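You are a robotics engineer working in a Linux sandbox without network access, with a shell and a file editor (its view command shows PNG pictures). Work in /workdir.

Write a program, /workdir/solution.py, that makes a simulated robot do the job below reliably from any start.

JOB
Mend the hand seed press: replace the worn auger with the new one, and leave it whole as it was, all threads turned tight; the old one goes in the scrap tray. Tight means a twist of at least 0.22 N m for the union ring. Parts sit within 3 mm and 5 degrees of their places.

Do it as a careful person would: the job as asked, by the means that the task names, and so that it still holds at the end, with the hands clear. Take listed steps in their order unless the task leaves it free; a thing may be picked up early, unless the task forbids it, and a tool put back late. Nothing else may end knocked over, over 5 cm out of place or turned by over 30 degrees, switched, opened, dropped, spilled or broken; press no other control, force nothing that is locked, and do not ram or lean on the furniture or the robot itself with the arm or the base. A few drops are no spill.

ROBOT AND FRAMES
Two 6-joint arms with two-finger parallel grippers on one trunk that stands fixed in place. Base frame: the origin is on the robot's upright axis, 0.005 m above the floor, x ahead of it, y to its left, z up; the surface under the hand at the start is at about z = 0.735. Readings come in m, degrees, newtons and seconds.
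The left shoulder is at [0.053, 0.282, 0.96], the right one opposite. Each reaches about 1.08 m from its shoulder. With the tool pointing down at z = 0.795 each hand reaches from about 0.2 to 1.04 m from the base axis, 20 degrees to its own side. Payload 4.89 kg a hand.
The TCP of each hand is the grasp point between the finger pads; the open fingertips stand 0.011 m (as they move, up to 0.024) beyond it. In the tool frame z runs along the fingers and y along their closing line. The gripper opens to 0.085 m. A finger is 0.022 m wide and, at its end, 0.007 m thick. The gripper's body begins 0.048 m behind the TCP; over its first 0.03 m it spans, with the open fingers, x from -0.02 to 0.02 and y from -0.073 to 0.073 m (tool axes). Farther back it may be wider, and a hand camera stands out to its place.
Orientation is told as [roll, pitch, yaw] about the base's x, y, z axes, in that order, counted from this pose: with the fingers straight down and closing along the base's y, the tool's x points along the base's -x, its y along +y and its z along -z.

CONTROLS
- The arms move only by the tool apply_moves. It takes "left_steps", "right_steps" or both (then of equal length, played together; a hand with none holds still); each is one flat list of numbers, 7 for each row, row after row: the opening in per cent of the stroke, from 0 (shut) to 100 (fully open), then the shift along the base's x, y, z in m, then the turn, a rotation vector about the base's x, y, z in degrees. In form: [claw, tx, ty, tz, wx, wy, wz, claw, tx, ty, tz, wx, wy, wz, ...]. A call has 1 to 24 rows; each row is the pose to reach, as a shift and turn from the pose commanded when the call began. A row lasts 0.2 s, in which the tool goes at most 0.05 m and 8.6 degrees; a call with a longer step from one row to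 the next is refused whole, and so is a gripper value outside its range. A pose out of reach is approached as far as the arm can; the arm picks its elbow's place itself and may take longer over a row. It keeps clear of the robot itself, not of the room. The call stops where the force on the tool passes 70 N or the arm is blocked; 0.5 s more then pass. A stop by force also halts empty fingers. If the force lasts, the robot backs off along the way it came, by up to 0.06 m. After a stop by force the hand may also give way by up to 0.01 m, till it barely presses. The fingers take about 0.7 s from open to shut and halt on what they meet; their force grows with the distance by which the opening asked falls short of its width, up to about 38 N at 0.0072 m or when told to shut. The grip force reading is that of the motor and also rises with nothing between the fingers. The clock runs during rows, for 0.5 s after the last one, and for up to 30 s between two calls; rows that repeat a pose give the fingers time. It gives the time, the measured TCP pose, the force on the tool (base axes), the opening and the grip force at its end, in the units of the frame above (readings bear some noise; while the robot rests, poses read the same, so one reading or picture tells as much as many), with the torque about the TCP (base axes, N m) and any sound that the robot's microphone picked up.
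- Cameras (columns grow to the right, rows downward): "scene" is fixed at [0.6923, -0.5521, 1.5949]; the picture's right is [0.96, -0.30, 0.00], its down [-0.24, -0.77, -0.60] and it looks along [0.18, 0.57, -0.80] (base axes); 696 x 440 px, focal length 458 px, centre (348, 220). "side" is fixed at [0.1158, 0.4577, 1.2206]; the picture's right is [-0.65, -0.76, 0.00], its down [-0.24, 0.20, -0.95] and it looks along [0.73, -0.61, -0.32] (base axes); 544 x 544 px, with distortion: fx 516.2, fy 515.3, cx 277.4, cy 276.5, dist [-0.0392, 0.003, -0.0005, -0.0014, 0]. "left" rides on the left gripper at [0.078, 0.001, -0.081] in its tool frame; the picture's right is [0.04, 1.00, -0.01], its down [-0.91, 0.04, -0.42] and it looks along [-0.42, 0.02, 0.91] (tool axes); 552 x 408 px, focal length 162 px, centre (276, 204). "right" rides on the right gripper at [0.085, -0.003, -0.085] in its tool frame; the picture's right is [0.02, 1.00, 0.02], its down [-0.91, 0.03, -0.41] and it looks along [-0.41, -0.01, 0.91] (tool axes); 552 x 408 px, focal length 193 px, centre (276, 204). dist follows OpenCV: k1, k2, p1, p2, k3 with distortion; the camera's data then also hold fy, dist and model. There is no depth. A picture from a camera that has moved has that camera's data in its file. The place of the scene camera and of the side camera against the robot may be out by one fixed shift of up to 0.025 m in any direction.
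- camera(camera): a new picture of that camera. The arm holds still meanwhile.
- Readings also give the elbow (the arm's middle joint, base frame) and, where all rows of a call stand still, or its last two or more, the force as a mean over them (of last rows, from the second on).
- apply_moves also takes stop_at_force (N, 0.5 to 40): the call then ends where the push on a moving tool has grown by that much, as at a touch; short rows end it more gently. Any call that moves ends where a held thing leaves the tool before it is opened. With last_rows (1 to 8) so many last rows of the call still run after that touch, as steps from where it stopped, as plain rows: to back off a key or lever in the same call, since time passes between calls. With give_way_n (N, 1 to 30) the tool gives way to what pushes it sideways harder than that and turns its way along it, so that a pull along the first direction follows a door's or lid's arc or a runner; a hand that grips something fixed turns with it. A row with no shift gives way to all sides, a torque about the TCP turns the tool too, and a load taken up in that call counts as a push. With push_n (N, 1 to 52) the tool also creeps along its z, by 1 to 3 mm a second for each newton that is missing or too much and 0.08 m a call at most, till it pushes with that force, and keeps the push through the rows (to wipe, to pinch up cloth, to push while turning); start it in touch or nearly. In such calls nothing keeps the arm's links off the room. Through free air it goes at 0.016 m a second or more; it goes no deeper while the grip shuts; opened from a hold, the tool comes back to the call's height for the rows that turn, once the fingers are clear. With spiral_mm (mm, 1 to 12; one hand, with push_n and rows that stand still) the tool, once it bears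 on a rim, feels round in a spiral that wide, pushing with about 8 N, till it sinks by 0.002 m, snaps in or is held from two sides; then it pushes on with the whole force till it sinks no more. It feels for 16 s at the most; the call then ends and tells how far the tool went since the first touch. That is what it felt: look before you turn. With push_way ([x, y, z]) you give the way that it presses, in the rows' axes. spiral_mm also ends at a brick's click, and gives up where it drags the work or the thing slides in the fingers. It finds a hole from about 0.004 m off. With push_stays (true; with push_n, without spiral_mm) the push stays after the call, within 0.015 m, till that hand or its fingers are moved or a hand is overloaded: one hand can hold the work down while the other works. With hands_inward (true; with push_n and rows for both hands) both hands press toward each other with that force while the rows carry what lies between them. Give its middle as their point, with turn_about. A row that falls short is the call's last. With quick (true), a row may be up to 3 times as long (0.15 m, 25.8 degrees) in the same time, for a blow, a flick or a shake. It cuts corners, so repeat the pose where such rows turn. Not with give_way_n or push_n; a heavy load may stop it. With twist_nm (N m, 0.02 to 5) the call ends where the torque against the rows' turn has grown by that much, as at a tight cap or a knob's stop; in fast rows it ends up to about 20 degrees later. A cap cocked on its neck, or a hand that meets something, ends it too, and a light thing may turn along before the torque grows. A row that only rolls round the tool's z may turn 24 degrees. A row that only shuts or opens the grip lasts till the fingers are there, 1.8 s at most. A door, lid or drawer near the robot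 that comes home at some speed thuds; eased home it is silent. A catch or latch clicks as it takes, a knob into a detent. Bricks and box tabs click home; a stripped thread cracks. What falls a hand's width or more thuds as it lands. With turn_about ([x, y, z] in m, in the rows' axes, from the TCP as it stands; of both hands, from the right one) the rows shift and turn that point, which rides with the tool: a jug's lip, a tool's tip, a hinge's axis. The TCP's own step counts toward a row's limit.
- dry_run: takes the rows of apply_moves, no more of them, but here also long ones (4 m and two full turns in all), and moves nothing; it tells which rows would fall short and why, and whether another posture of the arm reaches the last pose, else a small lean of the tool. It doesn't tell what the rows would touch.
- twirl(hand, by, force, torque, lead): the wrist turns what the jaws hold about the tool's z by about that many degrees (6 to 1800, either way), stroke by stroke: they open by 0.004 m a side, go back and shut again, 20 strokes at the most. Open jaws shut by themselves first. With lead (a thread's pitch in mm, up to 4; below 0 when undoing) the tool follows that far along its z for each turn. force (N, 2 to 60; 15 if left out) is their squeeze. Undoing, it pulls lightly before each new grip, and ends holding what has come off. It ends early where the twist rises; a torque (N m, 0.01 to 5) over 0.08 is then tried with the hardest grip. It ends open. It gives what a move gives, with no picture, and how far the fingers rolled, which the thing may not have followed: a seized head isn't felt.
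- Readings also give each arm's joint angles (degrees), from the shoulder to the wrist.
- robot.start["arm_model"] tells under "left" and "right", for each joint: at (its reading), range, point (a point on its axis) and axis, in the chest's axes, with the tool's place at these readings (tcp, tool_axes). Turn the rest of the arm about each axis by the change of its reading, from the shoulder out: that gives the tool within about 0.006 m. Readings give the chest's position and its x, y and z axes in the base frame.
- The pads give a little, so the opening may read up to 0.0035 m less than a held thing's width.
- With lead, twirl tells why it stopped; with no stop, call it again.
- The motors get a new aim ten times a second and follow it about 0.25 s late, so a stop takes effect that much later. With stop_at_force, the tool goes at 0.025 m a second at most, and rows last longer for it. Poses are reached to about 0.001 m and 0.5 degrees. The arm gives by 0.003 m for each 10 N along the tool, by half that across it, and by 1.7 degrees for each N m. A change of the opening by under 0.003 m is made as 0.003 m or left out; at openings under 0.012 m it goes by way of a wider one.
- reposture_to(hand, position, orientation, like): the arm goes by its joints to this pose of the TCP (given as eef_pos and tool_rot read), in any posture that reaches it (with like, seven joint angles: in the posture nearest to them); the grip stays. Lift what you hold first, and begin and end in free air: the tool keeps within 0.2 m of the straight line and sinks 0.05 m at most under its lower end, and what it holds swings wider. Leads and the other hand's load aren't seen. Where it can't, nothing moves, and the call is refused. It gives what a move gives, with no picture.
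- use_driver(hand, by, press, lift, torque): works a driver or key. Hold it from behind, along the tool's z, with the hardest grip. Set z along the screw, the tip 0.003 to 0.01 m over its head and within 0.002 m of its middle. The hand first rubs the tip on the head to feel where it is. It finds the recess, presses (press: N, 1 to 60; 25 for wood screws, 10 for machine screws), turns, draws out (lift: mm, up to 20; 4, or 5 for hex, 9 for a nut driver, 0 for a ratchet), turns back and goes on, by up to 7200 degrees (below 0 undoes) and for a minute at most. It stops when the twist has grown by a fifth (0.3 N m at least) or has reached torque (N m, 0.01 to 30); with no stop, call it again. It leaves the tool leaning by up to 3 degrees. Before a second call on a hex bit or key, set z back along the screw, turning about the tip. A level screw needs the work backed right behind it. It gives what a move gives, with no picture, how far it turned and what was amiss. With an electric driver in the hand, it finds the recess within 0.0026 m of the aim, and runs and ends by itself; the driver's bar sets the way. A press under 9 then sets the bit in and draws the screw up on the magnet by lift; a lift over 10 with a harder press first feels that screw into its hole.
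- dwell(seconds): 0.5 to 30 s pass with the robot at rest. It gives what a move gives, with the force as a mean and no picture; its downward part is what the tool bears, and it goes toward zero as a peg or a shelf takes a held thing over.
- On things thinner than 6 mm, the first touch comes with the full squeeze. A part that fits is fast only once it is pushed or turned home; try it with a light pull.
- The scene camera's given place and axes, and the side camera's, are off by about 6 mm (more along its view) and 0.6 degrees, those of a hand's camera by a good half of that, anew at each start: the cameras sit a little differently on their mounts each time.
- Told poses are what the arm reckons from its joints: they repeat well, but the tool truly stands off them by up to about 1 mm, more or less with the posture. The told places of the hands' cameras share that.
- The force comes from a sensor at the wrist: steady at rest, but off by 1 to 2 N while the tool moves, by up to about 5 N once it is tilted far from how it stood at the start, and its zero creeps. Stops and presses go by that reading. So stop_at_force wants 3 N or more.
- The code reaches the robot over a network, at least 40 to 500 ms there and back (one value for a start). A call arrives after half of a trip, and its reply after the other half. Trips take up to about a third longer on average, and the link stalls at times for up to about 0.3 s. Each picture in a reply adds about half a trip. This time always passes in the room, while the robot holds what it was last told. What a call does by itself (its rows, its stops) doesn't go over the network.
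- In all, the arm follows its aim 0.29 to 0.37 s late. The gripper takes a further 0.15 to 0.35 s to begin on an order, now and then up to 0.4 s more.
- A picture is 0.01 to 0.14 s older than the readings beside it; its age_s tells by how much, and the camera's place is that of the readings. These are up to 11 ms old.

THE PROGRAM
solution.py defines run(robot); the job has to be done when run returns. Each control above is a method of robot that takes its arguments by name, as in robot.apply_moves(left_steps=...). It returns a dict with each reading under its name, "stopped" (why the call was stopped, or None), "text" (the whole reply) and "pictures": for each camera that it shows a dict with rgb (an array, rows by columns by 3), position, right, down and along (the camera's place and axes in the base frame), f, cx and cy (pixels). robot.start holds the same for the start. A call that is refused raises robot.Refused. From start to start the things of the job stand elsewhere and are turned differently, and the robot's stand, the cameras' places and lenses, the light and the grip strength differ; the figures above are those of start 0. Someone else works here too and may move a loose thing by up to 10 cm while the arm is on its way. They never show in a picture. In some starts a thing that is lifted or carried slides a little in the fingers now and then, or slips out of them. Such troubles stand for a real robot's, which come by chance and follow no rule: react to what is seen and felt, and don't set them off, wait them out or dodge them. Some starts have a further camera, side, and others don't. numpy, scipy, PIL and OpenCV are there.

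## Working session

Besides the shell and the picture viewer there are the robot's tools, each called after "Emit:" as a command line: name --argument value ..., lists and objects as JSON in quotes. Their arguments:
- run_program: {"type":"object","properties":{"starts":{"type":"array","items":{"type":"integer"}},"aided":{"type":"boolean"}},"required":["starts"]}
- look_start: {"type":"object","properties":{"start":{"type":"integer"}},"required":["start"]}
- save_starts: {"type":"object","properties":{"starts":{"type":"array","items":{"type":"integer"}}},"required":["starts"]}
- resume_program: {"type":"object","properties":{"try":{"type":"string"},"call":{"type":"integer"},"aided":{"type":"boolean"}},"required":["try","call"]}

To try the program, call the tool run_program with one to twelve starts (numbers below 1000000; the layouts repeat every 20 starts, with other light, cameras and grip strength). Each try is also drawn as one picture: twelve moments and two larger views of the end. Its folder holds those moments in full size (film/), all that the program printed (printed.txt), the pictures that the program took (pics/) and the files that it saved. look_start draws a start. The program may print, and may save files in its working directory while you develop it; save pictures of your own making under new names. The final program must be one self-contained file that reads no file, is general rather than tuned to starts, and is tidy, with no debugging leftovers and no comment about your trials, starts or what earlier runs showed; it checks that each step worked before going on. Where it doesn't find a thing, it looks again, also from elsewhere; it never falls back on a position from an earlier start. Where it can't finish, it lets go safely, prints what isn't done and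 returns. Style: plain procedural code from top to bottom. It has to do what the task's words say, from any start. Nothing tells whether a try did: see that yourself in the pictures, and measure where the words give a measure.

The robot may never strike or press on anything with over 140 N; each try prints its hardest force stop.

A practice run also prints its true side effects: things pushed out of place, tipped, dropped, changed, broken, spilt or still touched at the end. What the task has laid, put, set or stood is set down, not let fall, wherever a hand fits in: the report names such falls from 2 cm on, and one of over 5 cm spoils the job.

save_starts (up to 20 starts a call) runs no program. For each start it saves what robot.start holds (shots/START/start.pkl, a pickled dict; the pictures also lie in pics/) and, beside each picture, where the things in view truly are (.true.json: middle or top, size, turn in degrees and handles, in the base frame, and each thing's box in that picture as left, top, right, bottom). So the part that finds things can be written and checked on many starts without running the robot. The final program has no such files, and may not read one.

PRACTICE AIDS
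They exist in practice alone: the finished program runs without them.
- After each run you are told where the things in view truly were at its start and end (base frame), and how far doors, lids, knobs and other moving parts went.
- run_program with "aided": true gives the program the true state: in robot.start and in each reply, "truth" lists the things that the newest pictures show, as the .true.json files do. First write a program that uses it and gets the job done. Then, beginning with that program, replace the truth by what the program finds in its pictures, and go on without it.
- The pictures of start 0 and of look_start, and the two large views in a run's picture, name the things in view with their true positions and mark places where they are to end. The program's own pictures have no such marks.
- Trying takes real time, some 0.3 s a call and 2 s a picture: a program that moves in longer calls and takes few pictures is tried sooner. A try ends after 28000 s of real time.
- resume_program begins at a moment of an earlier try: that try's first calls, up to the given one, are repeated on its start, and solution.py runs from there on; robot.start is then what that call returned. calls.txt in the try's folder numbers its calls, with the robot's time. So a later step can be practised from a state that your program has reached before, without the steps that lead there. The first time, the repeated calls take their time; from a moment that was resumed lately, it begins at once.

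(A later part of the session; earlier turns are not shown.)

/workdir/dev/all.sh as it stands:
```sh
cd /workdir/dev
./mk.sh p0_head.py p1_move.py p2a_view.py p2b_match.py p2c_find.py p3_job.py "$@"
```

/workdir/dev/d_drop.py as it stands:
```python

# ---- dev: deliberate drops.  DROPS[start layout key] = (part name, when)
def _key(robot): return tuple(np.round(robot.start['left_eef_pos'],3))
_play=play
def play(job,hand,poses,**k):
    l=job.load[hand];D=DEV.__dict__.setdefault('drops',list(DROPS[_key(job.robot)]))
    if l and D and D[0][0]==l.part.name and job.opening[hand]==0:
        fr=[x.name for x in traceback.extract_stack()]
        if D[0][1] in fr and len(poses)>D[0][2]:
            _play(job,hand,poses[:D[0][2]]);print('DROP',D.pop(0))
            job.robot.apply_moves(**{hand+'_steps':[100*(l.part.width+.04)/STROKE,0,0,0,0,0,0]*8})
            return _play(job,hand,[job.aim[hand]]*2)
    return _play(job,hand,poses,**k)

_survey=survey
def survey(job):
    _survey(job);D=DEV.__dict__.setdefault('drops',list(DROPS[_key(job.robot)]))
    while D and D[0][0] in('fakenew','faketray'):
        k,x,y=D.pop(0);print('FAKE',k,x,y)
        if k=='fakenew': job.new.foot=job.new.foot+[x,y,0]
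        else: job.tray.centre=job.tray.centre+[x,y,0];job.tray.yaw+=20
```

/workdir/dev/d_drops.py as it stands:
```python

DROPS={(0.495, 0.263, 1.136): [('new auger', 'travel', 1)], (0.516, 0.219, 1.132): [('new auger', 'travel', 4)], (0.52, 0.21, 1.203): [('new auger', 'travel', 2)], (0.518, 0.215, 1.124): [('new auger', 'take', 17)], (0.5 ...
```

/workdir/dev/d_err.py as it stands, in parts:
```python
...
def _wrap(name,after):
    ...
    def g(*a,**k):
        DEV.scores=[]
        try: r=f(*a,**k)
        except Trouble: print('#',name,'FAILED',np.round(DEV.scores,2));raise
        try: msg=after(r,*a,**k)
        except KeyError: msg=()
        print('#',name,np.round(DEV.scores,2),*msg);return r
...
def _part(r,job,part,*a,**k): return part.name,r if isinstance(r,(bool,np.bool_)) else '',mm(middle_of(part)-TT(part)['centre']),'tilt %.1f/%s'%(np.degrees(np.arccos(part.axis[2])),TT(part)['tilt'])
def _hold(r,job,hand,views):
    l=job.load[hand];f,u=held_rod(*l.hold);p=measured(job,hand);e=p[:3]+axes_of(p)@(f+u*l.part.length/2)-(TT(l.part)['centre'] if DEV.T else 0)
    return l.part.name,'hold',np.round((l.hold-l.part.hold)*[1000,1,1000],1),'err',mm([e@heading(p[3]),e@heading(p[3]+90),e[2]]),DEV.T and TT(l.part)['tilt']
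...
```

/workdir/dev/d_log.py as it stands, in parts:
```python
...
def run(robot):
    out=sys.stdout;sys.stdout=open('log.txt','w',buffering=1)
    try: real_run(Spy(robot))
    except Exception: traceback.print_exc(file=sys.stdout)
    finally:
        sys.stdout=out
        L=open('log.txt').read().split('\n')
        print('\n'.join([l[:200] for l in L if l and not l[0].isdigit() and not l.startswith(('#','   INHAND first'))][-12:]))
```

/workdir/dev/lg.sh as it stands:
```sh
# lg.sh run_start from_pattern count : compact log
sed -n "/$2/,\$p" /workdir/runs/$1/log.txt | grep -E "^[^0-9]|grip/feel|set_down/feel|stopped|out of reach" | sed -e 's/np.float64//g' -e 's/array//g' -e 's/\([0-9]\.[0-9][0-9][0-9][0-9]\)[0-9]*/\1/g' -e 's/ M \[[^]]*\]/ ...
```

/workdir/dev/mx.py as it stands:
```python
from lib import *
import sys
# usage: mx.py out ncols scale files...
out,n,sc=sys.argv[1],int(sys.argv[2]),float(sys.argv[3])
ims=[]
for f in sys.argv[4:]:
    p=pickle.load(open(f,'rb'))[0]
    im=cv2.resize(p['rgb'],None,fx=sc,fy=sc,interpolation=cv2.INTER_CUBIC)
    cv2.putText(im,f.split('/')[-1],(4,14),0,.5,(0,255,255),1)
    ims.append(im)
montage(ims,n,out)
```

Emit:
run_program --starts '[0,1,3,5,18,7,8,9,10,11]' --aided true

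```text
start 0: the program ran to its end; ended at 231 s after 103 calls; force stops 0; side effects: sp barrel is still touched; sp barrel does not stay where it was left; sp ring does not stay where it was left; picture: runs/021_start0/film.png
truly, at the start (base frame, m): new auger middle [0.795, 0.256, 0.818], turned -170.0 degrees; press barrel middle [0.774, 0.044, 0.869], turned -89.0 degrees; union ring middle [0.774, 0.044, 0.812], turned -89.0 degrees; scrap top [0.703, -0.181, 0.739], turned -119.0 degrees; scrap tray middle [0.703, -0.181, 0.751], turned -119.0 degrees
truly, at the end (base frame, m): new auger middle [0.795, 0.256, 0.818], turned -170.0 degrees; press barrel middle [0.775, 0.043, 1.039], turned -90.0 degrees; union ring middle [0.775, 0.043, 0.982], turned -178.0 degrees; worn auger middle [0.774, 0.045, 0.825], turned -88.0 degrees; scrap top [0.703, -0.181, 0.739], turned -119.0 degrees; press leaflet middle [1.079, 0.07, 0.865], turned -69.0 degrees; scrap tray middle [0.703, -0.181, 0.751], turned -119.0 degrees; auger holder middle [0.77, 0.288, 0.76], turned -53.0 degrees
    step(job)
    ~~~~^^^^^
  File "solution.py", line 1269, in lift_barrel
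    take(job, job.barrel)
    ~~~~^^^^^^^^^^^^^^^^^
  File "solution.py", line 1038, in take
    check_hold(job, hand, [snap(job, hand)], either_way=not stands(part))
    ~~~~~~~~~~^^^^^^^^^^^^^^^^^^^^^^^^^^^^^^^^^^^^^^^^^^^^^^^^^^^^^^^^^^^
  File "solution.py", line 1531, in g
    try: msg=after(r,*a,**k)
             ~~~~~^^^^^^^^^^
TypeError: _hold() got an unexpected keyword argument 'either_way'

start 1: the program ran to its end; ended at 302 s after 124 calls; force stops 0; side effects: sp barrel is still touched; picture: runs/021_start1/film.png
truly, at the start (base frame, m): new auger middle [0.792, 0.14, 0.82], turned -179.0 degrees; press barrel middle [0.669, 0.072, 0.867], turned -88.0 degrees; union ring middle [0.669, 0.072, 0.814], turned -88.0 degrees; scrap top [0.665, -0.125, 0.746], turned -63.0 degrees; scrap tray middle [0.665, -0.125, 0.76], turned -63.0 degrees
truly, at the end (base frame, m): new auger middle [0.792, 0.14, 0.82], turned -179.0 degrees; press barrel middle [0.669, 0.072, 1.038], turned -88.0 degrees; union ring middle [0.669, 0.072, 0.984], turned 151.0 degrees; worn auger middle [0.669, 0.072, 0.826], turned -87.0 degrees; scrap top [0.665, -0.125, 0.746], turned -63.0 degrees; auger holder middle [0.782, 0.176, 0.765], turned -75.0 degrees; scrap tray middle [0.665, -0.125, 0.76], turned -63.0 degrees; press leaflet middle [0.968, -0.023, 0.885], turned -89.0 degrees
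    step(job)
    ~~~~^^^^^
  File "solution.py", line 1269, in lift_barrel
    take(job, job.barrel)
    ~~~~^^^^^^^^^^^^^^^^^
  File "solution.py", line 1038, in take
    check_hold(job, hand, [snap(job, hand)], either_way=not stands(part))
    ~~~~~~~~~~^^^^^^^^^^^^^^^^^^^^^^^^^^^^^^^^^^^^^^^^^^^^^^^^^^^^^^^^^^^
  File "solution.py", line 1531, in g
    try: msg=after(r,*a,**k)
             ~~~~~^^^^^^^^^^
TypeError: _hold() got an unexpected keyword argument 'either_way'

start 3: the program ran to its end; ended at 216 s after 103 calls; force stops 0; side effects: sp barrel is still touched; picture: runs/021_start3/film.png
truly, at the start (base frame, m): new auger middle [0.829, 0.149, 0.827], turned 118.0 degrees; press barrel middle [0.744, -0.066, 0.876], turned -94.0 degrees; union ring middle [0.744, -0.066, 0.821], turned -94.0 degrees; scrap top [0.71, -0.315, 0.749], turned -102.0 degrees
truly, at the end (base frame, m): new auger middle [0.829, 0.149, 0.827], turned 118.0 degrees; press barrel middle [0.744, -0.067, 1.046], turned -94.0 degrees; union ring middle [0.744, -0.067, 0.99], turned 177.0 degrees; worn auger middle [0.744, -0.066, 0.833], turned -94.0 degrees; scrap top [0.71, -0.315, 0.749], turned -102.0 degrees; press leaflet middle [1.049, -0.032, 0.869], turned -78.0 degrees; scrap tray middle [0.71, -0.315, 0.763], turned -102.0 degrees; auger holder middle [0.83, 0.189, 0.77], turned -91.0 degrees
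    step(job)
    ~~~~^^^^^
  File "solution.py", line 1269, in lift_barrel
    take(job, job.barrel)
    ~~~~^^^^^^^^^^^^^^^^^
  File "solution.py", line 1038, in take
    check_hold(job, hand, [snap(job, hand)], either_way=not stands(part))
    ~~~~~~~~~~^^^^^^^^^^^^^^^^^^^^^^^^^^^^^^^^^^^^^^^^^^^^^^^^^^^^^^^^^^^
  File "solution.py", line 1531, in g
    try: msg=after(r,*a,**k)
             ~~~~~^^^^^^^^^^
TypeError: _hold() got an unexpected keyword argument 'either_way'

start 5: the program ran to its end; ended at 248 s after 110 calls; force stops 0; side effects: sp barrel is still touched; picture: runs/021_start5/film.png
truly, at the start (base frame, m): new auger middle [0.733, 0.172, 0.826], turned 38.0 degrees; press barrel middle [0.75, -0.039, 0.875], turned -94.0 degrees; union ring middle [0.75, -0.039, 0.821], turned -94.0 degrees; scrap top [0.66, -0.269, 0.751], turned -146.0 degrees; scrap tray middle [0.66, -0.269, 0.764], turned -146.0 degrees; auger holder middle [0.753, 0.178, 0.771], turned -117.0 degrees
truly, at the end (base frame, m): new auger middle [0.733, 0.172, 0.826], turned 38.0 degrees; press barrel middle [0.749, -0.039, 1.045], turned -94.0 degrees; union ring middle [0.749, -0.039, 0.99], turned -69.0 degrees; worn auger middle [0.75, -0.039, 0.833], turned -94.0 degrees; scrap top [0.66, -0.269, 0.751], turned -146.0 degrees; press leaflet middle [1.007, -0.08, 0.873], turned -75.0 degrees; auger holder middle [0.753, 0.178, 0.771], turned -117.0 degrees; scrap tray middle [0.66, -0.269, 0.764], turned -146.0 degrees
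    step(job)
    ~~~~^^^^^
  File "solution.py", line 1269, in lift_barrel
    take(job, job.barrel)
    ~~~~^^^^^^^^^^^^^^^^^
  File "solution.py", line 1038, in take
    check_hold(job, hand, [snap(job, hand)], either_way=not stands(part))
    ~~~~~~~~~~^^^^^^^^^^^^^^^^^^^^^^^^^^^^^^^^^^^^^^^^^^^^^^^^^^^^^^^^^^^
  File "solution.py", line 1531, in g
    try: msg=after(r,*a,**k)
             ~~~~~^^^^^^^^^^
TypeError: _hold() got an unexpected keyword argument 'either_way'

start 18: the program ran to its end; ended at 252 s after 103 calls; force stops 0; side effects: sp barrel is still touched; picture: runs/021_start18/film.png
truly, at the start (base frame, m): new auger middle [0.81, 0.336, 0.819], turned -99.0 degrees; press barrel middle [0.832, 0.14, 0.868], turned -89.0 degrees; union ring middle [0.832, 0.14, 0.814], turned -89.0 degrees; scrap top [0.721, -0.11, 0.744], turned -123.0 degrees; auger holder middle [0.81, 0.355, 0.764], turned -44.0 degrees; scrap tray middle [0.721, -0.11, 0.757], turned -123.0 degrees
truly, at the end (base frame, m): new auger middle [0.81, 0.336, 0.819], turned -99.0 degrees; press barrel middle [0.833, 0.14, 1.038], turned -84.0 degrees; union ring middle [0.832, 0.139, 0.983], turned -171.0 degrees; worn auger middle [0.832, 0.139, 0.826], turned -89.0 degrees; scrap top [0.721, -0.11, 0.744], turned -123.0 degrees; press leaflet middle [1.092, 0.104, 0.868], turned -83.0 degrees; auger holder middle [0.81, 0.355, 0.764], turned -44.0 degrees; scrap tray middle [0.721, -0.11, 0.757], turned -123.0 degrees
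    step(job)
    ~~~~^^^^^
  File "solution.py", line 1269, in lift_barrel
    take(job, job.barrel)
    ~~~~^^^^^^^^^^^^^^^^^
  File "solution.py", line 1038, in take
    check_hold(job, hand, [snap(job, hand)], either_way=not stands(part))
    ~~~~~~~~~~^^^^^^^^^^^^^^^^^^^^^^^^^^^^^^^^^^^^^^^^^^^^^^^^^^^^^^^^^^^
  File "solution.py", line 1531, in g
    try: msg=after(r,*a,**k)
             ~~~~~^^^^^^^^^^
TypeError: _hold() got an unexpected keyword argument 'either_way'

start 7: the program ran to its end; ended at 353 s after 152 calls; force stops 0; side effects: sp barrel is still touched; picture: runs/021_start7/film.png
truly, at the start (base frame, m): new auger middle [0.718, 0.144, 0.819], turned 138.0 degrees; press barrel middle [0.83, 0.112, 0.865], turned -85.0 degrees; union ring middle [0.83, 0.112, 0.814], turned -85.0 degrees; scrap top [0.751, -0.108, 0.748], turned -113.0 degrees; scrap tray middle [0.751, -0.108, 0.763], turned -113.0 degrees; auger holder middle [0.722, 0.181, 0.766], turned -96.0 degrees
truly, at the end (base frame, m): new auger middle [0.718, 0.144, 0.819], turned 138.0 degrees; press barrel middle [0.831, 0.112, 1.035], turned -85.0 degrees; union ring middle [0.831, 0.112, 0.984], turned 155.0 degrees; worn auger middle [0.83, 0.112, 0.825], turned -85.0 degrees; scrap top [0.751, -0.108, 0.748], turned -113.0 degrees; auger holder middle [0.722, 0.181, 0.766], turned -96.0 degrees; press leaflet middle [1.113, 0.104, 0.883], turned -79.0 degrees; scrap tray middle [0.751, -0.108, 0.763], turned -113.0 degrees
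    step(job)
    ~~~~^^^^^
  File "solution.py", line 1269, in lift_barrel
    take(job, job.barrel)
    ~~~~^^^^^^^^^^^^^^^^^
  File "solution.py", line 1038, in take
    check_hold(job, hand, [snap(job, hand)], either_way=not stands(part))
    ~~~~~~~~~~^^^^^^^^^^^^^^^^^^^^^^^^^^^^^^^^^^^^^^^^^^^^^^^^^^^^^^^^^^^
  File "solution.py", line 1531, in g
    try: msg=after(r,*a,**k)
             ~~~~~^^^^^^^^^^
TypeError: _hold() got an unexpected keyword argument 'either_way'

start 8: the program ran to its end; ended at 242 s after 110 calls; force stops 0; side effects: sp barrel is still touched; picture: runs/021_start8/film.png
truly, at the start (base frame, m): new auger middle [0.791, 0.159, 0.819], turned -87.0 degrees; press barrel middle [0.786, 0.027, 0.863], turned -83.0 degrees; union ring middle [0.786, 0.027, 0.814], turned -83.0 degrees; scrap top [0.825, -0.177, 0.75], turned -125.0 degrees
truly, at the end (base frame, m): new auger middle [0.791, 0.159, 0.819], turned -87.0 degrees; press barrel middle [0.787, 0.028, 1.033], turned -83.0 degrees; union ring middle [0.787, 0.027, 0.983], turned -56.0 degrees; worn auger middle [0.786, 0.027, 0.825], turned -83.0 degrees; scrap top [0.825, -0.177, 0.75], turned -125.0 degrees; auger holder middle [0.768, 0.186, 0.768], turned -49.0 degrees; scrap tray middle [0.825, -0.177, 0.764], turned -125.0 degrees; press leaflet middle [1.089, 0.062, 0.872], turned -75.0 degrees
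    step(job)
    ~~~~^^^^^
  File "solution.py", line 1269, in lift_barrel
    take(job, job.barrel)
    ~~~~^^^^^^^^^^^^^^^^^
  File "solution.py", line 1038, in take
    check_hold(job, hand, [snap(job, hand)], either_way=not stands(part))
    ~~~~~~~~~~^^^^^^^^^^^^^^^^^^^^^^^^^^^^^^^^^^^^^^^^^^^^^^^^^^^^^^^^^^^
  File "solution.py", line 1531, in g
    try: msg=after(r,*a,**k)
             ~~~~~^^^^^^^^^^
TypeError: _hold() got an unexpected keyword argument 'either_way'

start 9: the program ran to its end; ended at 266 s after 117 calls; force stops 0; side effects: sp barrel is still touched; picture: runs/021_start9/film.png
truly, at the start (base frame, m): new auger middle [0.852, 0.184, 0.827], turned 174.0 degrees; press barrel middle [0.802, -0.008, 0.875], turned -97.0 degrees; union ring middle [0.802, -0.008, 0.821], turned -97.0 degrees; scrap top [0.716, -0.23, 0.751], turned -85.0 degrees; scrap tray middle [0.716, -0.23, 0.765], turned -85.0 degrees; auger holder middle [0.832, 0.217, 0.771], turned -59.0 degrees
truly, at the end (base frame, m): new auger middle [0.852, 0.184, 0.827], turned 174.0 degrees; press barrel middle [0.802, -0.008, 1.044], turned -97.0 degrees; union ring middle [0.802, -0.009, 0.99], turned 32.0 degrees; worn auger middle [0.802, -0.008, 0.833], turned -97.0 degrees; scrap top [0.716, -0.23, 0.751], turned -85.0 degrees; press leaflet middle [0.995, -0.214, 0.88], turned -93.0 degrees; auger holder middle [0.832, 0.217, 0.771], turned -59.0 degrees; scrap tray middle [0.716, -0.23, 0.765], turned -85.0 degrees
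    step(job)
    ~~~~^^^^^
  File "solution.py", line 1269, in lift_barrel
    take(job, job.barrel)
    ~~~~^^^^^^^^^^^^^^^^^
  File "solution.py", line 1038, in take
    check_hold(job, hand, [snap(job, hand)], either_way=not stands(part))
    ~~~~~~~~~~^^^^^^^^^^^^^^^^^^^^^^^^^^^^^^^^^^^^^^^^^^^^^^^^^^^^^^^^^^^
  File "solution.py", line 1531, in g
    try: msg=after(r,*a,**k)
             ~~~~~^^^^^^^^^^
TypeError: _hold() got an unexpected keyword argument 'either_way'

start 10: the program ran to its end; ended at 236 s after 103 calls; force stops 0; side effects: sp barrel is still touched; picture: runs/021_start10/film.png
truly, at the start (base frame, m): new auger middle [0.801, 0.142, 0.822], turned -33.0 degrees; press barrel middle [0.805, -0.044, 0.87], turned -95.0 degrees; union ring middle [0.805, -0.044, 0.817], turned -95.0 degrees; scrap top [0.755, -0.256, 0.748], turned -79.0 degrees; scrap tray middle [0.755, -0.256, 0.763], turned -79.0 degrees
truly, at the end (base frame, m): new auger middle [0.801, 0.142, 0.822], turned -33.0 degrees; press barrel middle [0.805, -0.045, 1.04], turned -95.0 degrees; union ring middle [0.804, -0.044, 0.986], turned 178.0 degrees; worn auger middle [0.804, -0.044, 0.828], turned -94.0 degrees; scrap top [0.755, -0.256, 0.748], turned -79.0 degrees; press leaflet middle [1.05, -0.186, 0.879], turned -100.0 degrees; auger holder middle [0.827, 0.169, 0.767], turned -134.0 degrees; scrap tray middle [0.755, -0.256, 0.763], turned -79.0 degrees
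    step(job)
    ~~~~^^^^^
  File "solution.py", line 1269, in lift_barrel
    take(job, job.barrel)
    ~~~~^^^^^^^^^^^^^^^^^
  File "solution.py", line 1038, in take
    check_hold(job, hand, [snap(job, hand)], either_way=not stands(part))
    ~~~~~~~~~~^^^^^^^^^^^^^^^^^^^^^^^^^^^^^^^^^^^^^^^^^^^^^^^^^^^^^^^^^^^
  File "solution.py", line 1531, in g
    try: msg=after(r,*a,**k)
             ~~~~~^^^^^^^^^^
TypeError: _hold() got an unexpected keyword argument 'either_way'

start 11: the program ran to its end; ended at 268 s after 124 calls; force stops 0; side effects: sp barrel is still touched; picture: runs/021_start11/film.png
truly, at the start (base frame, m): new auger middle [0.814, 0.251, 0.829], turned 173.0 degrees; press barrel middle [0.8, 0.102, 0.877], turned -90.0 degrees; union ring middle [0.8, 0.102, 0.823], turned -90.0 degrees; scrap top [0.845, -0.088, 0.753], turned -76.0 degrees; scrap tray middle [0.845, -0.088, 0.766], turned -76.0 degrees
truly, at the end (base frame, m): new auger middle [0.814, 0.251, 0.829], turned 173.0 degrees; press barrel middle [0.8, 0.102, 1.047], turned -90.0 degrees; union ring middle [0.8, 0.103, 0.992], turned 149.0 degrees; worn auger middle [0.8, 0.102, 0.835], turned -90.0 degrees; scrap top [0.845, -0.088, 0.753], turned -76.0 degrees; auger holder middle [0.813, 0.29, 0.773], turned -90.0 degrees; scrap tray middle [0.845, -0.088, 0.766], turned -76.0 degrees; press leaflet middle [1.091, 0.075, 0.874], turned -109.0 degrees
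    step(job)
    ~~~~^^^^^
  File "solution.py", line 1269, in lift_barrel
    take(job, job.barrel)
    ~~~~^^^^^^^^^^^^^^^^^
  File "solution.py", line 1038, in take
    check_hold(job, hand, [snap(job, hand)], either_way=not stands(part))
    ~~~~~~~~~~^^^^^^^^^^^^^^^^^^^^^^^^^^^^^^^^^^^^^^^^^^^^^^^^^^^^^^^^^^^
  File "solution.py", line 1531, in g
    try: msg=after(r,*a,**k)
             ~~~~~^^^^^^^^^^
TypeError: _hold() got an unexpected keyword argument 'either_way'
```

```bash
cd /workdir/dev && sed -i 's/def _hold(r,job,hand,views):/def _hold(r,job,hand,views,**k):/; s/except KeyError: msg=()/except Exception as e: msg=(repr(e),)/' d_err.py && sed -i "s/(('#','   INHAND first'))\]\[-12:\]/(('#','   INHAND first','   MOVED'))][-8:]/; s/l\[:200\] for l in L/l[:100] for l in L/" d_log.py && sh all.sh d_log.py d_err.py d_drops.py d_drop.py
```

```text
1577 ../solution.py
```

Emit:
run_program --starts '[0,1,3,18]' --aided true

```text
start 0: the program ran to its end; ended at 1497 s after 550 calls; force stops 0; side effects: sp auger on the floor; picture: runs/022_start0/film.png
truly, at the start (base frame, m): new auger middle [0.795, 0.256, 0.818], turned -170.0 degrees; press barrel middle [0.774, 0.044, 0.869], turned -89.0 degrees; union ring middle [0.774, 0.044, 0.812], turned -89.0 degrees; scrap top [0.703, -0.181, 0.739], turned -119.0 degrees; scrap tray middle [0.703, -0.181, 0.751], turned -119.0 degrees
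truly, at the end (base frame, m): new auger middle [0.27, 0.28, 0.007], turned 120.0 degrees; press barrel middle [0.613, 0.093, 0.791], turned -15.0 degrees; union ring middle [0.613, 0.093, 0.746], turned -118.0 degrees; worn auger middle [0.696, -0.178, 0.75], turned -29.0 degrees; scrap top [0.703, -0.182, 0.739], turned -119.0 degrees; auger holder middle [0.77, 0.288, 0.76], turned -53.0 degrees
Trouble: the left hand cannot find the new auger within its reach
Trouble: the left hand cannot find the new auger within its reach
Trouble: the left hand cannot find the new auger within its reach
Trouble: the left hand cannot find the new auger within its reach
Trouble: the right hand cannot find the new auger within its reach
Trouble: the left hand cannot find the new auger within its reach
Trouble: the left hand cannot find the new auger within its reach
Not done: fit the new auger; put the barrel back; tighten the union ring; leave the worn auger in th

start 1: the program ran to its end; ended at 659 s after 285 calls; force stops 0; side effects: none; picture: runs/022_start1/film.png
truly, at the start (base frame, m): new auger middle [0.792, 0.14, 0.82], turned -179.0 degrees; press barrel middle [0.669, 0.072, 0.867], turned -88.0 degrees; union ring middle [0.669, 0.072, 0.814], turned -88.0 degrees; scrap top [0.665, -0.125, 0.746], turned -63.0 degrees; scrap tray middle [0.665, -0.125, 0.76], turned -63.0 degrees
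truly, at the end (base frame, m): new auger middle [0.852, -0.007, 0.753], turned -180.0 degrees; press barrel middle [0.509, 0.118, 0.795], turned -15.0 degrees; union ring middle [0.509, 0.117, 0.753], turned -131.0 degrees; worn auger middle [0.666, -0.125, 0.757], turned 26.0 degrees; scrap top [0.665, -0.125, 0.746], turned -63.0 degrees
Trouble: the new auger is out of reach
Trouble: the new auger is out of reach
Trouble: the new auger is out of reach
Trouble: the new auger is out of reach
Trouble: the new auger is out of reach
Trouble: the new auger is out of reach
Trouble: the new auger is out of reach
Not done: fit the new auger; put the barrel back; tighten the union ring; leave the worn auger in th

start 3: the program ran to its end; ended at 625 s after 309 calls; force stops 0; side effects: none; picture: runs/022_start3/film.png
truly, at the start (base frame, m): new auger middle [0.829, 0.149, 0.827], turned 118.0 degrees; press barrel middle [0.744, -0.066, 0.876], turned -94.0 degrees; union ring middle [0.744, -0.066, 0.821], turned -94.0 degrees; scrap top [0.71, -0.315, 0.749], turned -102.0 degrees
truly, at the end (base frame, m): new auger middle [0.744, -0.067, 0.833], turned 177.0 degrees; press barrel middle [0.744, -0.067, 0.876], turned -95.0 degrees; union ring middle [0.744, -0.066, 0.821], turned -68.0 degrees; worn auger middle [0.701, -0.311, 0.761], turned -12.0 degrees; scrap top [0.71, -0.315, 0.749], turned -102.0 degrees; scrap tray middle [0.71, -0.315, 0.763], turned -102.0 degrees
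   INHAND CHANGED 257.3 worn auger [ 9.1  1.5 17.5] tilt 90 yaw -12.0 tool [  0.7101  -0.2952   0.83
DROP ('new auger', 'travel', 2)
   INHAND CHANGED 301.3 new auger [179.2 -70.4 125.2] tilt 87 yaw 138.0 tool [  0.8095   0.107    0.
Trouble: the new auger slipped out of the fingers
The press is mended.

start 18: the program ran to its end; ended at 704 s after 312 calls; force stops 0; side effects: none; picture: runs/022_start18/film.png
truly, at the start (base frame, m): new auger middle [0.81, 0.336, 0.819], turned -99.0 degrees; press barrel middle [0.832, 0.14, 0.868], turned -89.0 degrees; union ring middle [0.832, 0.14, 0.814], turned -89.0 degrees; scrap top [0.721, -0.11, 0.744], turned -123.0 degrees; auger holder middle [0.81, 0.355, 0.764], turned -44.0 degrees; scrap tray middle [0.721, -0.11, 0.757], turned -123.0 degrees
truly, at the end (base frame, m): new auger middle [0.832, 0.14, 0.826], turned -89.0 degrees; press barrel middle [0.832, 0.14, 0.868], turned -89.0 degrees; union ring middle [0.832, 0.14, 0.814], turned -35.0 degrees; worn auger middle [0.725, -0.103, 0.755], turned -32.0 degrees; scrap top [0.721, -0.11, 0.744], turned -123.0 degrees; auger holder middle [0.81, 0.355, 0.764], turned -44.0 degrees
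DROP ('worn auger', 'travel', 1)
   INHAND CHANGED 290.7 worn auger [ 38.9 -36.9 288. ] tilt 90 yaw -59.0 tool [ 0.8137  0.1306  0.97
Trouble: the worn auger slipped out of the fingers
The press is mended.
```

```bash
cd /workdir && sh dev/lg.sh 022_start1 DROP 12; grep leaflet runs/022_start1/log.txt; sh dev/lg.sh 022_start3 DROP 20; sh dev/lg.sh 022_start0 DROP 200 | grep refine | awk '{print $3,$6}' | tr '\n' ' '; cd dev; R=../runs/022_start1; python mx.py /tmp/a.png 3 0.8 $R/x031* $R/x033* $R/x034*
```

```text
DROP ('new auger', 'travel', 4)
 INHAND CHANGED 400.8 new auger [ 59.3 -1.4 276.3] tilt 90 yaw 179.0 tool [ 0.7186 0.1046 0.9751 -39.3231 0.0639 50.3 ] gap 0.0623
Trouble: the new auger slipped out of the fingers
# plan_grip [] left (([ 0.0819, 50. , 0.006 ]), (-9.9000), (0.0559))
# refine_part [0.14] new auger False [-59.8 146.2 65.9] tilt 0.5/90
# spot_part [0.56 0.79] new auger [4.7 2.4 2.9] tilt 90.4/90
# refine_part [0.45] new auger True [-6.2 -0.3 -1. ] tilt 90.3/90
# refine_part [0.44] new auger True [-6.1 -0.2 -1.1] tilt 90.3/90
# plan_grip [] left (([ 0.032, 90. , 0.012]), (30.0999), (0.0379))
197 462.6 l reach_round_lying/feel/play [0.833, 0.0276, 0.7743] [30.5, 0.4, -89.5] F [-0.8, -1.3, 2.0] g 0.0374 0.1 row 21 : TOUCH t
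200 467.2 l reach_round_lying/feel/play [0.8338, 0.0267, 0.7763] [30.7, 0.4, -89.5] F [-1.4, -2.5, 3.0] g 0.0263 1.2 row 3 : TOUCH th
# reach_round_lying [] False [ 0.0324 90.0798 0.0276]
# find_leaflet [0.58] [ 0.8656 -0.0245  0.0879  0.4608 28.8135]
DROP ('new auger', 'travel', 2)
 INHAND CHANGED 301.3 new auger [179.2 -70.4 125.2] tilt 87 yaw 138.0 tool [ 0.8095 0.107 0.9775 -21.9064 -0.2571 50.0007] gap 0.0623
Trouble: the new auger slipped out of the fingers
# plan_grip [] left (([ 0.0844, 50. , 0.006 ]), (-9.9000), (0.0569))
# refine_part [0.12] new auger False [ 65.8 100.9 66.1] tilt 0.0/87
# spot_part [0.48 0.82] new auger [-3.4 5.1 0.5] tilt 90.1/87
# refine_part [0.61] new auger True [ 2. -0.9 0.1] tilt 89.3/87
# refine_part [0.61] new auger True [ 2.6 -1.2 0.4] tilt 89.2/87
# plan_grip [] left (([ 0.082, 63. , 0.012]), (5.0999), (0.0389))
175 354.6 l reach_round_lying/feel/play [0.755, 0.0335, 0.7731] [5.7, 26.1, -128.2] F [0.1, -0.6, 1.2] g 0.0391 0.1 row 24 : TOUCH t
178 358.3 l reach_round_lying/feel/play [0.7545, 0.0336, 0.7735] [5.7, 26.2, -128.2] F [1.3, -0.4, 1.3] g 0.0268 0.1 row 3 : TOUCH th
# reach_round_lying [] True [ 0.0822 62.9075 0.0145]
 INHAND first 365.3 new auger [10.6 -1.3 19.7] tilt 86 yaw 137.0 tool [ 0.7542 0.0331 0.8641 -130.7143 5.1171 -26.2124] gap 0.0228
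# check_hold [0.34] new auger hold [-2.1 12.9 8.6] err [-1. 0.5 0.3] 86
# free_sweep [] left [-82. 28.]
# check_hold [0.38] new auger hold [-2.1 12.9 8.6] err [-0.1 0.6 0.2] 3
190 384.6 l lower_onto_press/feel/play [0.7433, -0.0536, 0.8633] [-0.1, -62.9, -81.8] F [-1.1, 0.0, 1.1] g 0.0228 23.2 row 6 : TOUCH th
# lower_onto_press [] True 10.8
193 390.4 l fit_new_auger/feel/play [0.7369, -0.0568, 0.8523] [-0.1, -62.9, -50.2] F [1.5, 0.8, -1.7] g 0.0228 23.3 row 3 : TOUCH th
# check_hold [0.46] barrel hold [-0.5 -0.2 0.3] err [0.8 0.2 1.4] 0
[0.14] False [0.12] False [0.12] False [0.73] False [0.33] False [0.14] False [0.14] False [0.82] False [0.34] False [0.13] False [0.12] False [0.11] False [0.85] False [0.32] False [0.12] False [0.12] False [0.73] False [0.34] False [0.14] False [0.13] False [0.14] False [0.82] False [0.34] False [0.1] False [1.01] False [0.45] False [0.11] False [0.14] False [0.75] False [0.36] False [0.35] False [0.82] False [0.34] False 
```

View /tmp/a.png

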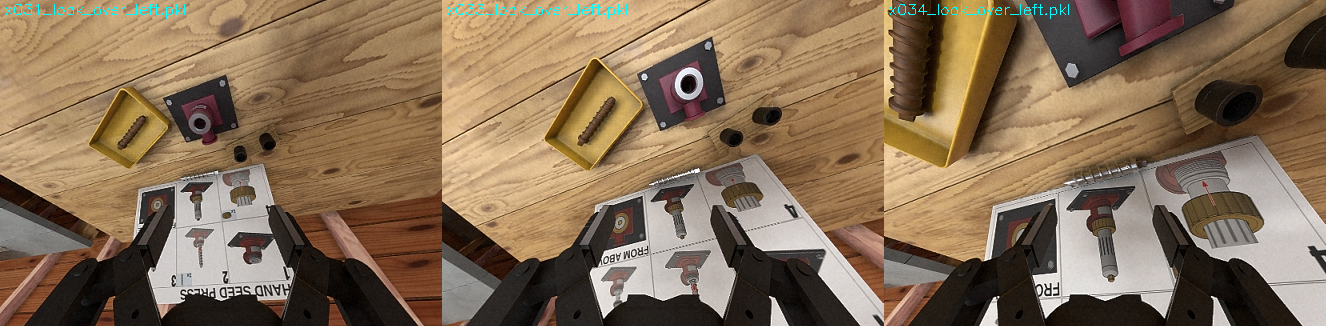

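```bash
cd /workdir; ls; ls dev; cat dev/all.sh; wc -l dev/p*.py; cat dev/d_drops.py
```

```text
__pycache__
dev
pics
runs
shots
solution.py
start0
a.png
all.sh
b.png
bak019
base.py
baseline_019.py
d_drop.py
d_drops.py
d_err.py
d_log.py
d_truth.py
e1.py
e2.py
e3.py
e4.py
e5.py
e6.py
ed.py
lg.sh
lib.py
ly.py
m_scene0.png
m_scene1.png
m_side0.png
m_side1.png
mk.sh
mkdrop.py
mx.py
nov.py
o0.txt
o1.txt
ofl.py
old_p3.py
ov.py
p0_head.py
p1_move.py
p2a_view.py
p2b_match.py
p2c_find.py
p3_job.py
st.py
summ.py
t1.py
t10.py
t11.py
t12.py
t13.py
t14.py
t15.py
t16.py
t17.py
t18.py
t19.py
t2.py
t20.py
t3.py
t4.py
t5.py
t6.py
t7.py
t8.py
t9.py
cd /workdir/dev
./mk.sh p0_head.py p1_move.py p2a_view.py p2b_match.py p2c_find.py p3_job.py "$@"
   32 dev/p0_head.py
  270 dev/p1_move.py
  160 dev/p2a_view.py
  131 dev/p2b_match.py
  269 dev/p2c_find.py
  612 dev/p3_job.py
 1474 total

DROPS={(0.495, 0.263, 1.136): [('new auger', 'travel', 1)], (0.516, 0.219, 1.132): [('new auger', 'travel', 4)], (0.52, 0.21, 1.203): [('new auger', 'travel', 2)], (0.518, 0.215, 1.124): [('new auger', 'take', 17)], (0.589, 0.312, 1.045): [('worn auger', 'travel', 1)], (0.575, 0.32, 1.142): [('fakenew', 0.03, 0.09), ('faketray', -0.06, -0.06)], (0.504, 0.244, 1.19): [('worn auger', 'travel', 2), ('new auger', 'travel', 1)], (0.61, 0.229, 1.1): [('fakenew', -0.025, 0.01), ('worn auger', 'travel', 4)], (0.531, 0.178, 1.126): [('barrel', 'travel', 3)], (0.507, 0.336, 1.105): [('worn auger', 'travel', 1), ('new auger', 'travel', 5)]}
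```

```bash
cd /workdir; cat dev/p0_head.py dev/p1_move.py
```

```text
"""Mend the hand seed press: swap its worn auger for the new one and close it up tight.

Lengths are in metres and angles in degrees. A pose is [x, y, z, yaw, lean, tilt] in the base
frame: the fingers are tilted from straight down toward the yaw and leant about that direction.
The augers and the barrel are rods, each with a foot and a unit axis from the foot to the tip.
"""
from itertools import combinations, product
from types import SimpleNamespace

import cv2
import numpy as np
from scipy import ndimage
from scipy.optimize import least_squares, minimize
from scipy.spatial.transform import Rotation

UP = np.array([0.0, 0.0, 1.0])
SIDE = {"left": 1, "right": -1}
FINGERS_DOWN = np.diag([-1.0, 1.0, -1.0])
STROKE = 0.085

# Proportions of the press at scale 1; heights are counted from the bench.
AUGER_LENGTH, AUGER_WIDTH, AUGER_SEAT, FLIGHT_PITCH = 0.134, 0.022, 0.017, 0.0143
BARREL_LENGTH, BARREL_WIDTH, NECK_TOP, SLOT_HEIGHT = 0.105, 0.033, 0.073, 0.1186
RING_WIDTH, RING_HEIGHT, THREAD_PITCH = 0.057, 0.072, 0.002
HOLDER_BOARD = 0.01
SEAT_SLACK = 0.0022  # how much too high a part may seem to sit
RING_TWIST = 0.4  # N m, safely over the 0.22 N m that count as tight


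class Trouble(Exception):
    """A step went wrong and has to be tried again."""


# ---------------------------------------------------------------- poses and plain moves

def unit(vector):
    return vector / np.linalg.norm(vector, axis=-1, keepdims=True)


def heading(yaw):
    yaw = np.radians(yaw)
    return np.stack([np.cos(yaw), np.sin(yaw), 0 * yaw], axis=-1)


def bearing(vector):
    return np.degrees(np.arctan2(vector[..., 1], vector[..., 0]))


def wrap(angle):
    return (angle + 180) % 360 - 180


def axes_of(pose):
    """The tool's axes as columns, for one pose or many."""
    angles = np.asarray(pose)[..., 3:] * [1, 1, -1]
    return Rotation.from_euler("ZXY", angles, degrees=True).as_matrix() @ FINGERS_DOWN


def pose_at(point, offset, yaw, tilt, lean=0.0):
    """The pose that brings the tool-frame offset to the point."""
    pose = np.array([0, 0, 0, yaw, lean, tilt], float)
    pose[:3] = point - axes_of(pose) @ offset
    return pose


def shifted(pose, shift):
    return np.concatenate([pose[..., :3] + shift, pose[..., 3:]], axis=-1)


def backed_off(pose, distance=0.08):
    return shifted(pose, -distance * axes_of(pose)[..., 2])


def held_rod(height, angle, depth):
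    """Foot and axis, in the tool frame, of a rod that stands upright when the tilt is this angle.

    The rod's axis crosses the fingers' this high above its foot and this deep beyond the TCP.
    """
    angle = np.radians(angle)
    axis = np.stack([-np.sin(angle), 0 * angle, -np.cos(angle)], axis=-1)
    return np.multiply.outer(depth, UP) - np.expand_dims(height, -1) * axis, axis


def hold_at(pose, part):
    """How a hand at this pose holds the part: height, angle and depth as for held_rod."""
    foot, axis = (part.foot - pose[:3]) @ axes_of(pose), part.axis @ axes_of(pose)
    height = -foot[0] / axis[0]
    return np.array([height, np.degrees(np.arctan2(-axis[0], -axis[2])), foot[2] + height * axis[2]])


def measured(job, hand):
    turn = Rotation.from_euler("xyz", job.reading[hand + "_tool_rot"], degrees=True)
    angles = turn.as_euler("ZXY", degrees=True) * [1, 1, -1]
    return np.concatenate([job.reading[hand + "_eef_pos"], angles])


def gap_of(job, hand):
    return job.reading[hand + "_finger_gap"]


def line(start, end, step=0.04, turn=7.5):
    """Evenly spaced poses after start, up to end."""
    change = end - start
    angle = np.hypot(change[3], change[5]) + abs(change[4])
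    count = max(1, int(np.ceil(max(np.linalg.norm(change[:3]) / step, angle / turn))))
    return list(np.linspace(start, end, count + 1)[1:])


def play(job, hand, poses, **limits):
    """Run the hand through the poses, one row each. Returns why it was stopped, or None."""
    for first in range(0, len(poses), 24):
        origin, batch = job.aim[hand], np.array(poses[first:first + 24])
        turns = Rotation.from_matrix(axes_of(batch) @ axes_of(origin).T).as_rotvec(degrees=True)
        claw = np.full(len(batch), 100 * job.opening[hand] / STROKE)
        rows = np.column_stack([claw, batch[:, :3] - origin[:3], turns])
        reply = job.robot.apply_moves(**{hand + "_steps": rows.ravel().tolist()}, **limits)
        job.reading.update(reply)
        stopped = reply["stopped"] or ("out of reach" if "out of reach" in reply["text"] else None)
        job.aim[hand] = measured(job, hand) if stopped or "push_n" in limits else batch[-1]
        check_load(job, hand)
        if stopped:
            return stopped
    return None


def resync(job, hand):
    """In free air, draw the remembered aim toward where the hand has come to rest."""
    error = measured(job, hand) - job.aim[hand]
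    large = np.linalg.norm(error[:3]) > 0.0013 or abs(error[3:]).max() > 0.7
    job.aim[hand] = job.aim[hand] + error * (1 if large else 0.3)


def check_load(job, hand):
    load = job.load[hand]
    if load and gap_of(job, hand) < 0.6 * load.part.width:
        job.load[hand] = None
        load.part.lost_at = job.aim[hand][:3]
        raise Trouble(f"the {load.part.name} slipped out of the fingers")


def move(job, hand, goal, step=0.04, turn=7.5, **limits):
    return play(job, hand, line(job.aim[hand], goal, step, turn) + [goal], **limits)


def set_jaws(job, hand, opening):
    job.opening[hand] = float(np.clip(opening, 0, STROKE))
    play(job, hand, [job.aim[hand]] * 2)


def feel(job, hand, shift, force, step=0.003):
    """Move slowly by the shift until the force is met. Returns whether it was."""
    start = job.aim[hand]
    stopped = move(job, hand, shifted(start, shift), step, stop_at_force=force)
    if stopped and "row's line" in stopped:
        job.aim[hand] = shifted(start, unit(shift) * (unit(shift) @ (job.aim[hand] - start)[:3]))
    return bool(stopped)


# ---------------------------------------------------------------- reach and room

# Balls (x, y, z, radius) that cover the hand behind its fingers, in the tool frame.
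HAND_BALLS = np.array([
    [0, 0.05, -0.066, 0.024], [0, -0.05, -0.066, 0.024], [0, 0, -0.075, 0.028],
    [0.085, 0, -0.1, 0.022], [0.05, 0, -0.112, 0.016], [-0.04, 0, -0.104, 0.024],
    [0, 0, -0.125, 0.042], [0, 0, -0.165, 0.045], [0, 0, -0.21, 0.052], [0, 0, -0.255, 0.055]])


def arm_of(hand, poses):
    """For each pose: how far the arm is from its limits, and points along its forearm."""
    axes = axes_of(poses)
    shoulder = np.array([0.06, 0.42 * SIDE[hand], 0.96])
    wrist = poses[:, :3] - 0.242 * axes[:, :, 2]
    span = np.maximum(np.linalg.norm((wrist - shoulder)[:, :2], axis=1), 0.14)
    swing = bearing(wrist - shoulder) + np.degrees(np.arcsin(SIDE[hand] * 0.134 / span))
    across = heading(swing + 90)
    link = unit(np.cross(axes[:, :, 2], across))
    joint = wrist - 0.1 * link
    forearm = joint + 0.134 * SIDE[hand] * across
    stretch = np.linalg.norm(forearm - shoulder, axis=1)
    roll = np.degrees(np.arccos(np.clip(-np.sum(link * axes[:, :, 0], axis=1), -1, 1)))
    roll = np.max([roll, abs(poses[:, 3] - swing), abs(poses[:, 3])], axis=0)
    spare = np.min([0.81 - stretch, stretch - 0.2, joint[:, 0] - 0.2,
                    0.68 - abs(forearm[:, 1] + 0.07), (170 - roll) / 500], axis=0)
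    bend = np.sqrt(np.maximum(0.41 ** 2 - (stretch / 2) ** 2, 0))[:, None]
    elbow = (forearm + shoulder) / 2 + bend * unit(np.cross(forearm - shoulder, across))
    return spare, np.stack([joint, *np.linspace(forearm, elbow, 6)], axis=1)


def other_hand(hand):
    return "left" if hand == "right" else "right"


def room(job, hand, poses, ignore=(), opening=None, load=None, leeway=0.0):
    """For each pose, the least margin of the hand to its reach, the bench and the obstacles.

    The fingers are taken to be slimmer by the leeway.
    """
    poses = np.atleast_2d(poses)
    half = (gap_of(job, hand) if opening is None else opening) / 2
    fingers = [[0, side * (half + out), z, radius - leeway] for side in (1, -1) for out, z, radius
               in ((0.004, 0.008, 0.011), (0.008, -0.014, 0.013), (0.016, -0.038, 0.018))]
    balls = np.vstack([fingers, HAND_BALLS])
    if load:
        foot, axis = held_rod(*load.hold)
        carried = [[*(foot + axis * height), load.part.girth / 2]
                   for height in np.linspace(-0.03, load.part.length - 0.02, 8)]
        balls = np.vstack([balls, carried])
    spare, arm = arm_of(hand, poses)
    centres = poses[:, None, :3] + np.einsum("nij,mj->nmi", axes_of(poses), balls[:, :3])
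    centres = np.concatenate([centres, arm], axis=1)
    radii = np.append(balls[:, 3], [0.062, 0.062] + [0.052] * 5)
    gaps = centres[..., 2] - job.bench
    if "bench" in ignore:
        gaps[:, :len(fingers)] = 1
    other = job.aim[other_hand(hand)]
    joints = [other[:3], backed_off(other, 0.24)[:3], *arm_of(other_hand(hand), other[None])[1][0, [0, 1, -1]]]
    capsules = [(start, end, 0.09) for start, end in zip(joints, joints[1:])]
    capsules += [one for name, some in job.obstacles.items() if name not in ignore for one in some]
    for start, end, radius in capsules:
        way = end - start
        along = np.clip((centres - start) @ way / (way @ way), 0, 1)
        gaps = np.minimum(gaps, np.linalg.norm(centres - start - along[..., None] * way, axis=-1) - radius)
    return np.minimum(spare, (gaps - radii).min(axis=1))


def choose(margins, costs, enough=0.015):
    """Index of the cheapest option among those with about the most room, or None if none has any."""
    margins = np.minimum(margins, enough)
    if margins.max() <= 0:
        return None
    return int(np.argmin(np.where(margins >= 0.8 * margins.max(), costs, np.inf)))


def free_sweep(job, hand, pose_for):
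    """The widest range of yaws, up to 110 degrees, in which the hand can work on the press."""
    yaws = np.arange(-165, 166, 5)
    poses = np.array([pose_for(yaw) for yaw in yaws])
    facing = axes_of(poses)[:, 0, 2] > -0.3
    runs, count = ndimage.label(facing & (room(job, hand, poses, ["press"], STROKE) > 0.012))
    if not count:
        return 0, 0
    run = yaws[runs == 1 + np.argmax(np.bincount(runs)[1:])]
    low = np.clip(natural_yaw(hand, job.press) - 55, run[0], max(run[0], run[-1] - 110))
    return low, min(low + 110, run[-1])


def drawn_in(job, hand, poses, share):
    """The poses moved this share of the way to where the hand has ample room and reach."""
    return shifted(poses, share * ([0.52, 0.22 * SIDE[hand], job.bench + 0.3] - poses[:, :3]))


def travel(job, hand, goal):
    """Go to the goal through free air: up, across and down, as directly as there is room."""
    resync(job, hand)
    start, load = job.aim[hand], job.load[hand]
    wanted = min(0.025, room(job, hand, [start, goal], load=load).min() - 0.003)
    best, best_margin = None, -np.inf
    heights = (0, 0.04, 0.08, 0.13, 0.19, 0.26)
    for rise, fall, detour in sorted(product(heights, heights, (0, 0.1, 0.2, 0.3)), key=sum):
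        ends = np.array([shifted(start, rise * UP), shifted(goal, fall * UP)])
        corners = [start, ends[0], *drawn_in(job, hand, ends, 3 * detour), ends[1], goal]
        legs = [leg for leg in zip(corners, corners[1:]) if not np.allclose(*leg)]
        samples = [pose for leg in legs for pose in line(*leg, 0.015, 5)] + [goal]
        margin = room(job, hand, samples, load=load).min()
        if margin > best_margin + 0.001:
            best, best_margin = legs, margin
        if best_margin >= wanted:
            break
    if best_margin < min(wanted, 0):
        raise Trouble(f"the {hand} arm has no free way")
    step = 0.025 if load else 0.04
    stopped = play(job, hand, [pose for leg in best for pose in line(*leg, step) + [leg[1]]] + [goal])
    if stopped:
        raise Trouble(f"the {hand} arm was stopped on its way ({stopped})")
    resync(job, hand)


def natural_yaw(hand, point):
    return bearing(point - np.array([0.06, 0.28 * SIDE[hand], 0]))


def park(job, hand):
    """Take the hand to its own side, out of the other's way, with any load upright over the bench."""
    load = job.load[hand]
    goal = np.array([0.5, 0.42 if hand == "left" else -0.56, job.bench + 0.3, 0, 0, 0])
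    if load:
        goal[:3] = job.press[0] - 0.1, max(goal[1], job.press[1] - 0.6), job.bench + 0.24
        goal[5] = np.clip(load.hold[1], -70, 70)
    if np.linalg.norm((goal - job.aim[hand])[:3]) > 0.03:
        travel(job, hand, goal)


def withdraw(job, hand):
    """Get the hand away from whatever it is close to: straight up with a load, else backward."""
    if job.load[hand]:
        rise = job.bench + 0.26 - job.aim[hand][2]
        if rise > 0.01:
            feel(job, hand, rise * UP, 20, 0.005)
    elif room(job, hand, job.aim[hand])[0] < 0.02 or job.aim[hand][2] < job.bench + 0.2:
        set_jaws(job, hand, max(job.opening[hand], gap_of(job, hand) + 0.015, 0.04))
        feel(job, hand, -0.08 * axes_of(job.aim[hand])[:, 2], 15, 0.005)
```

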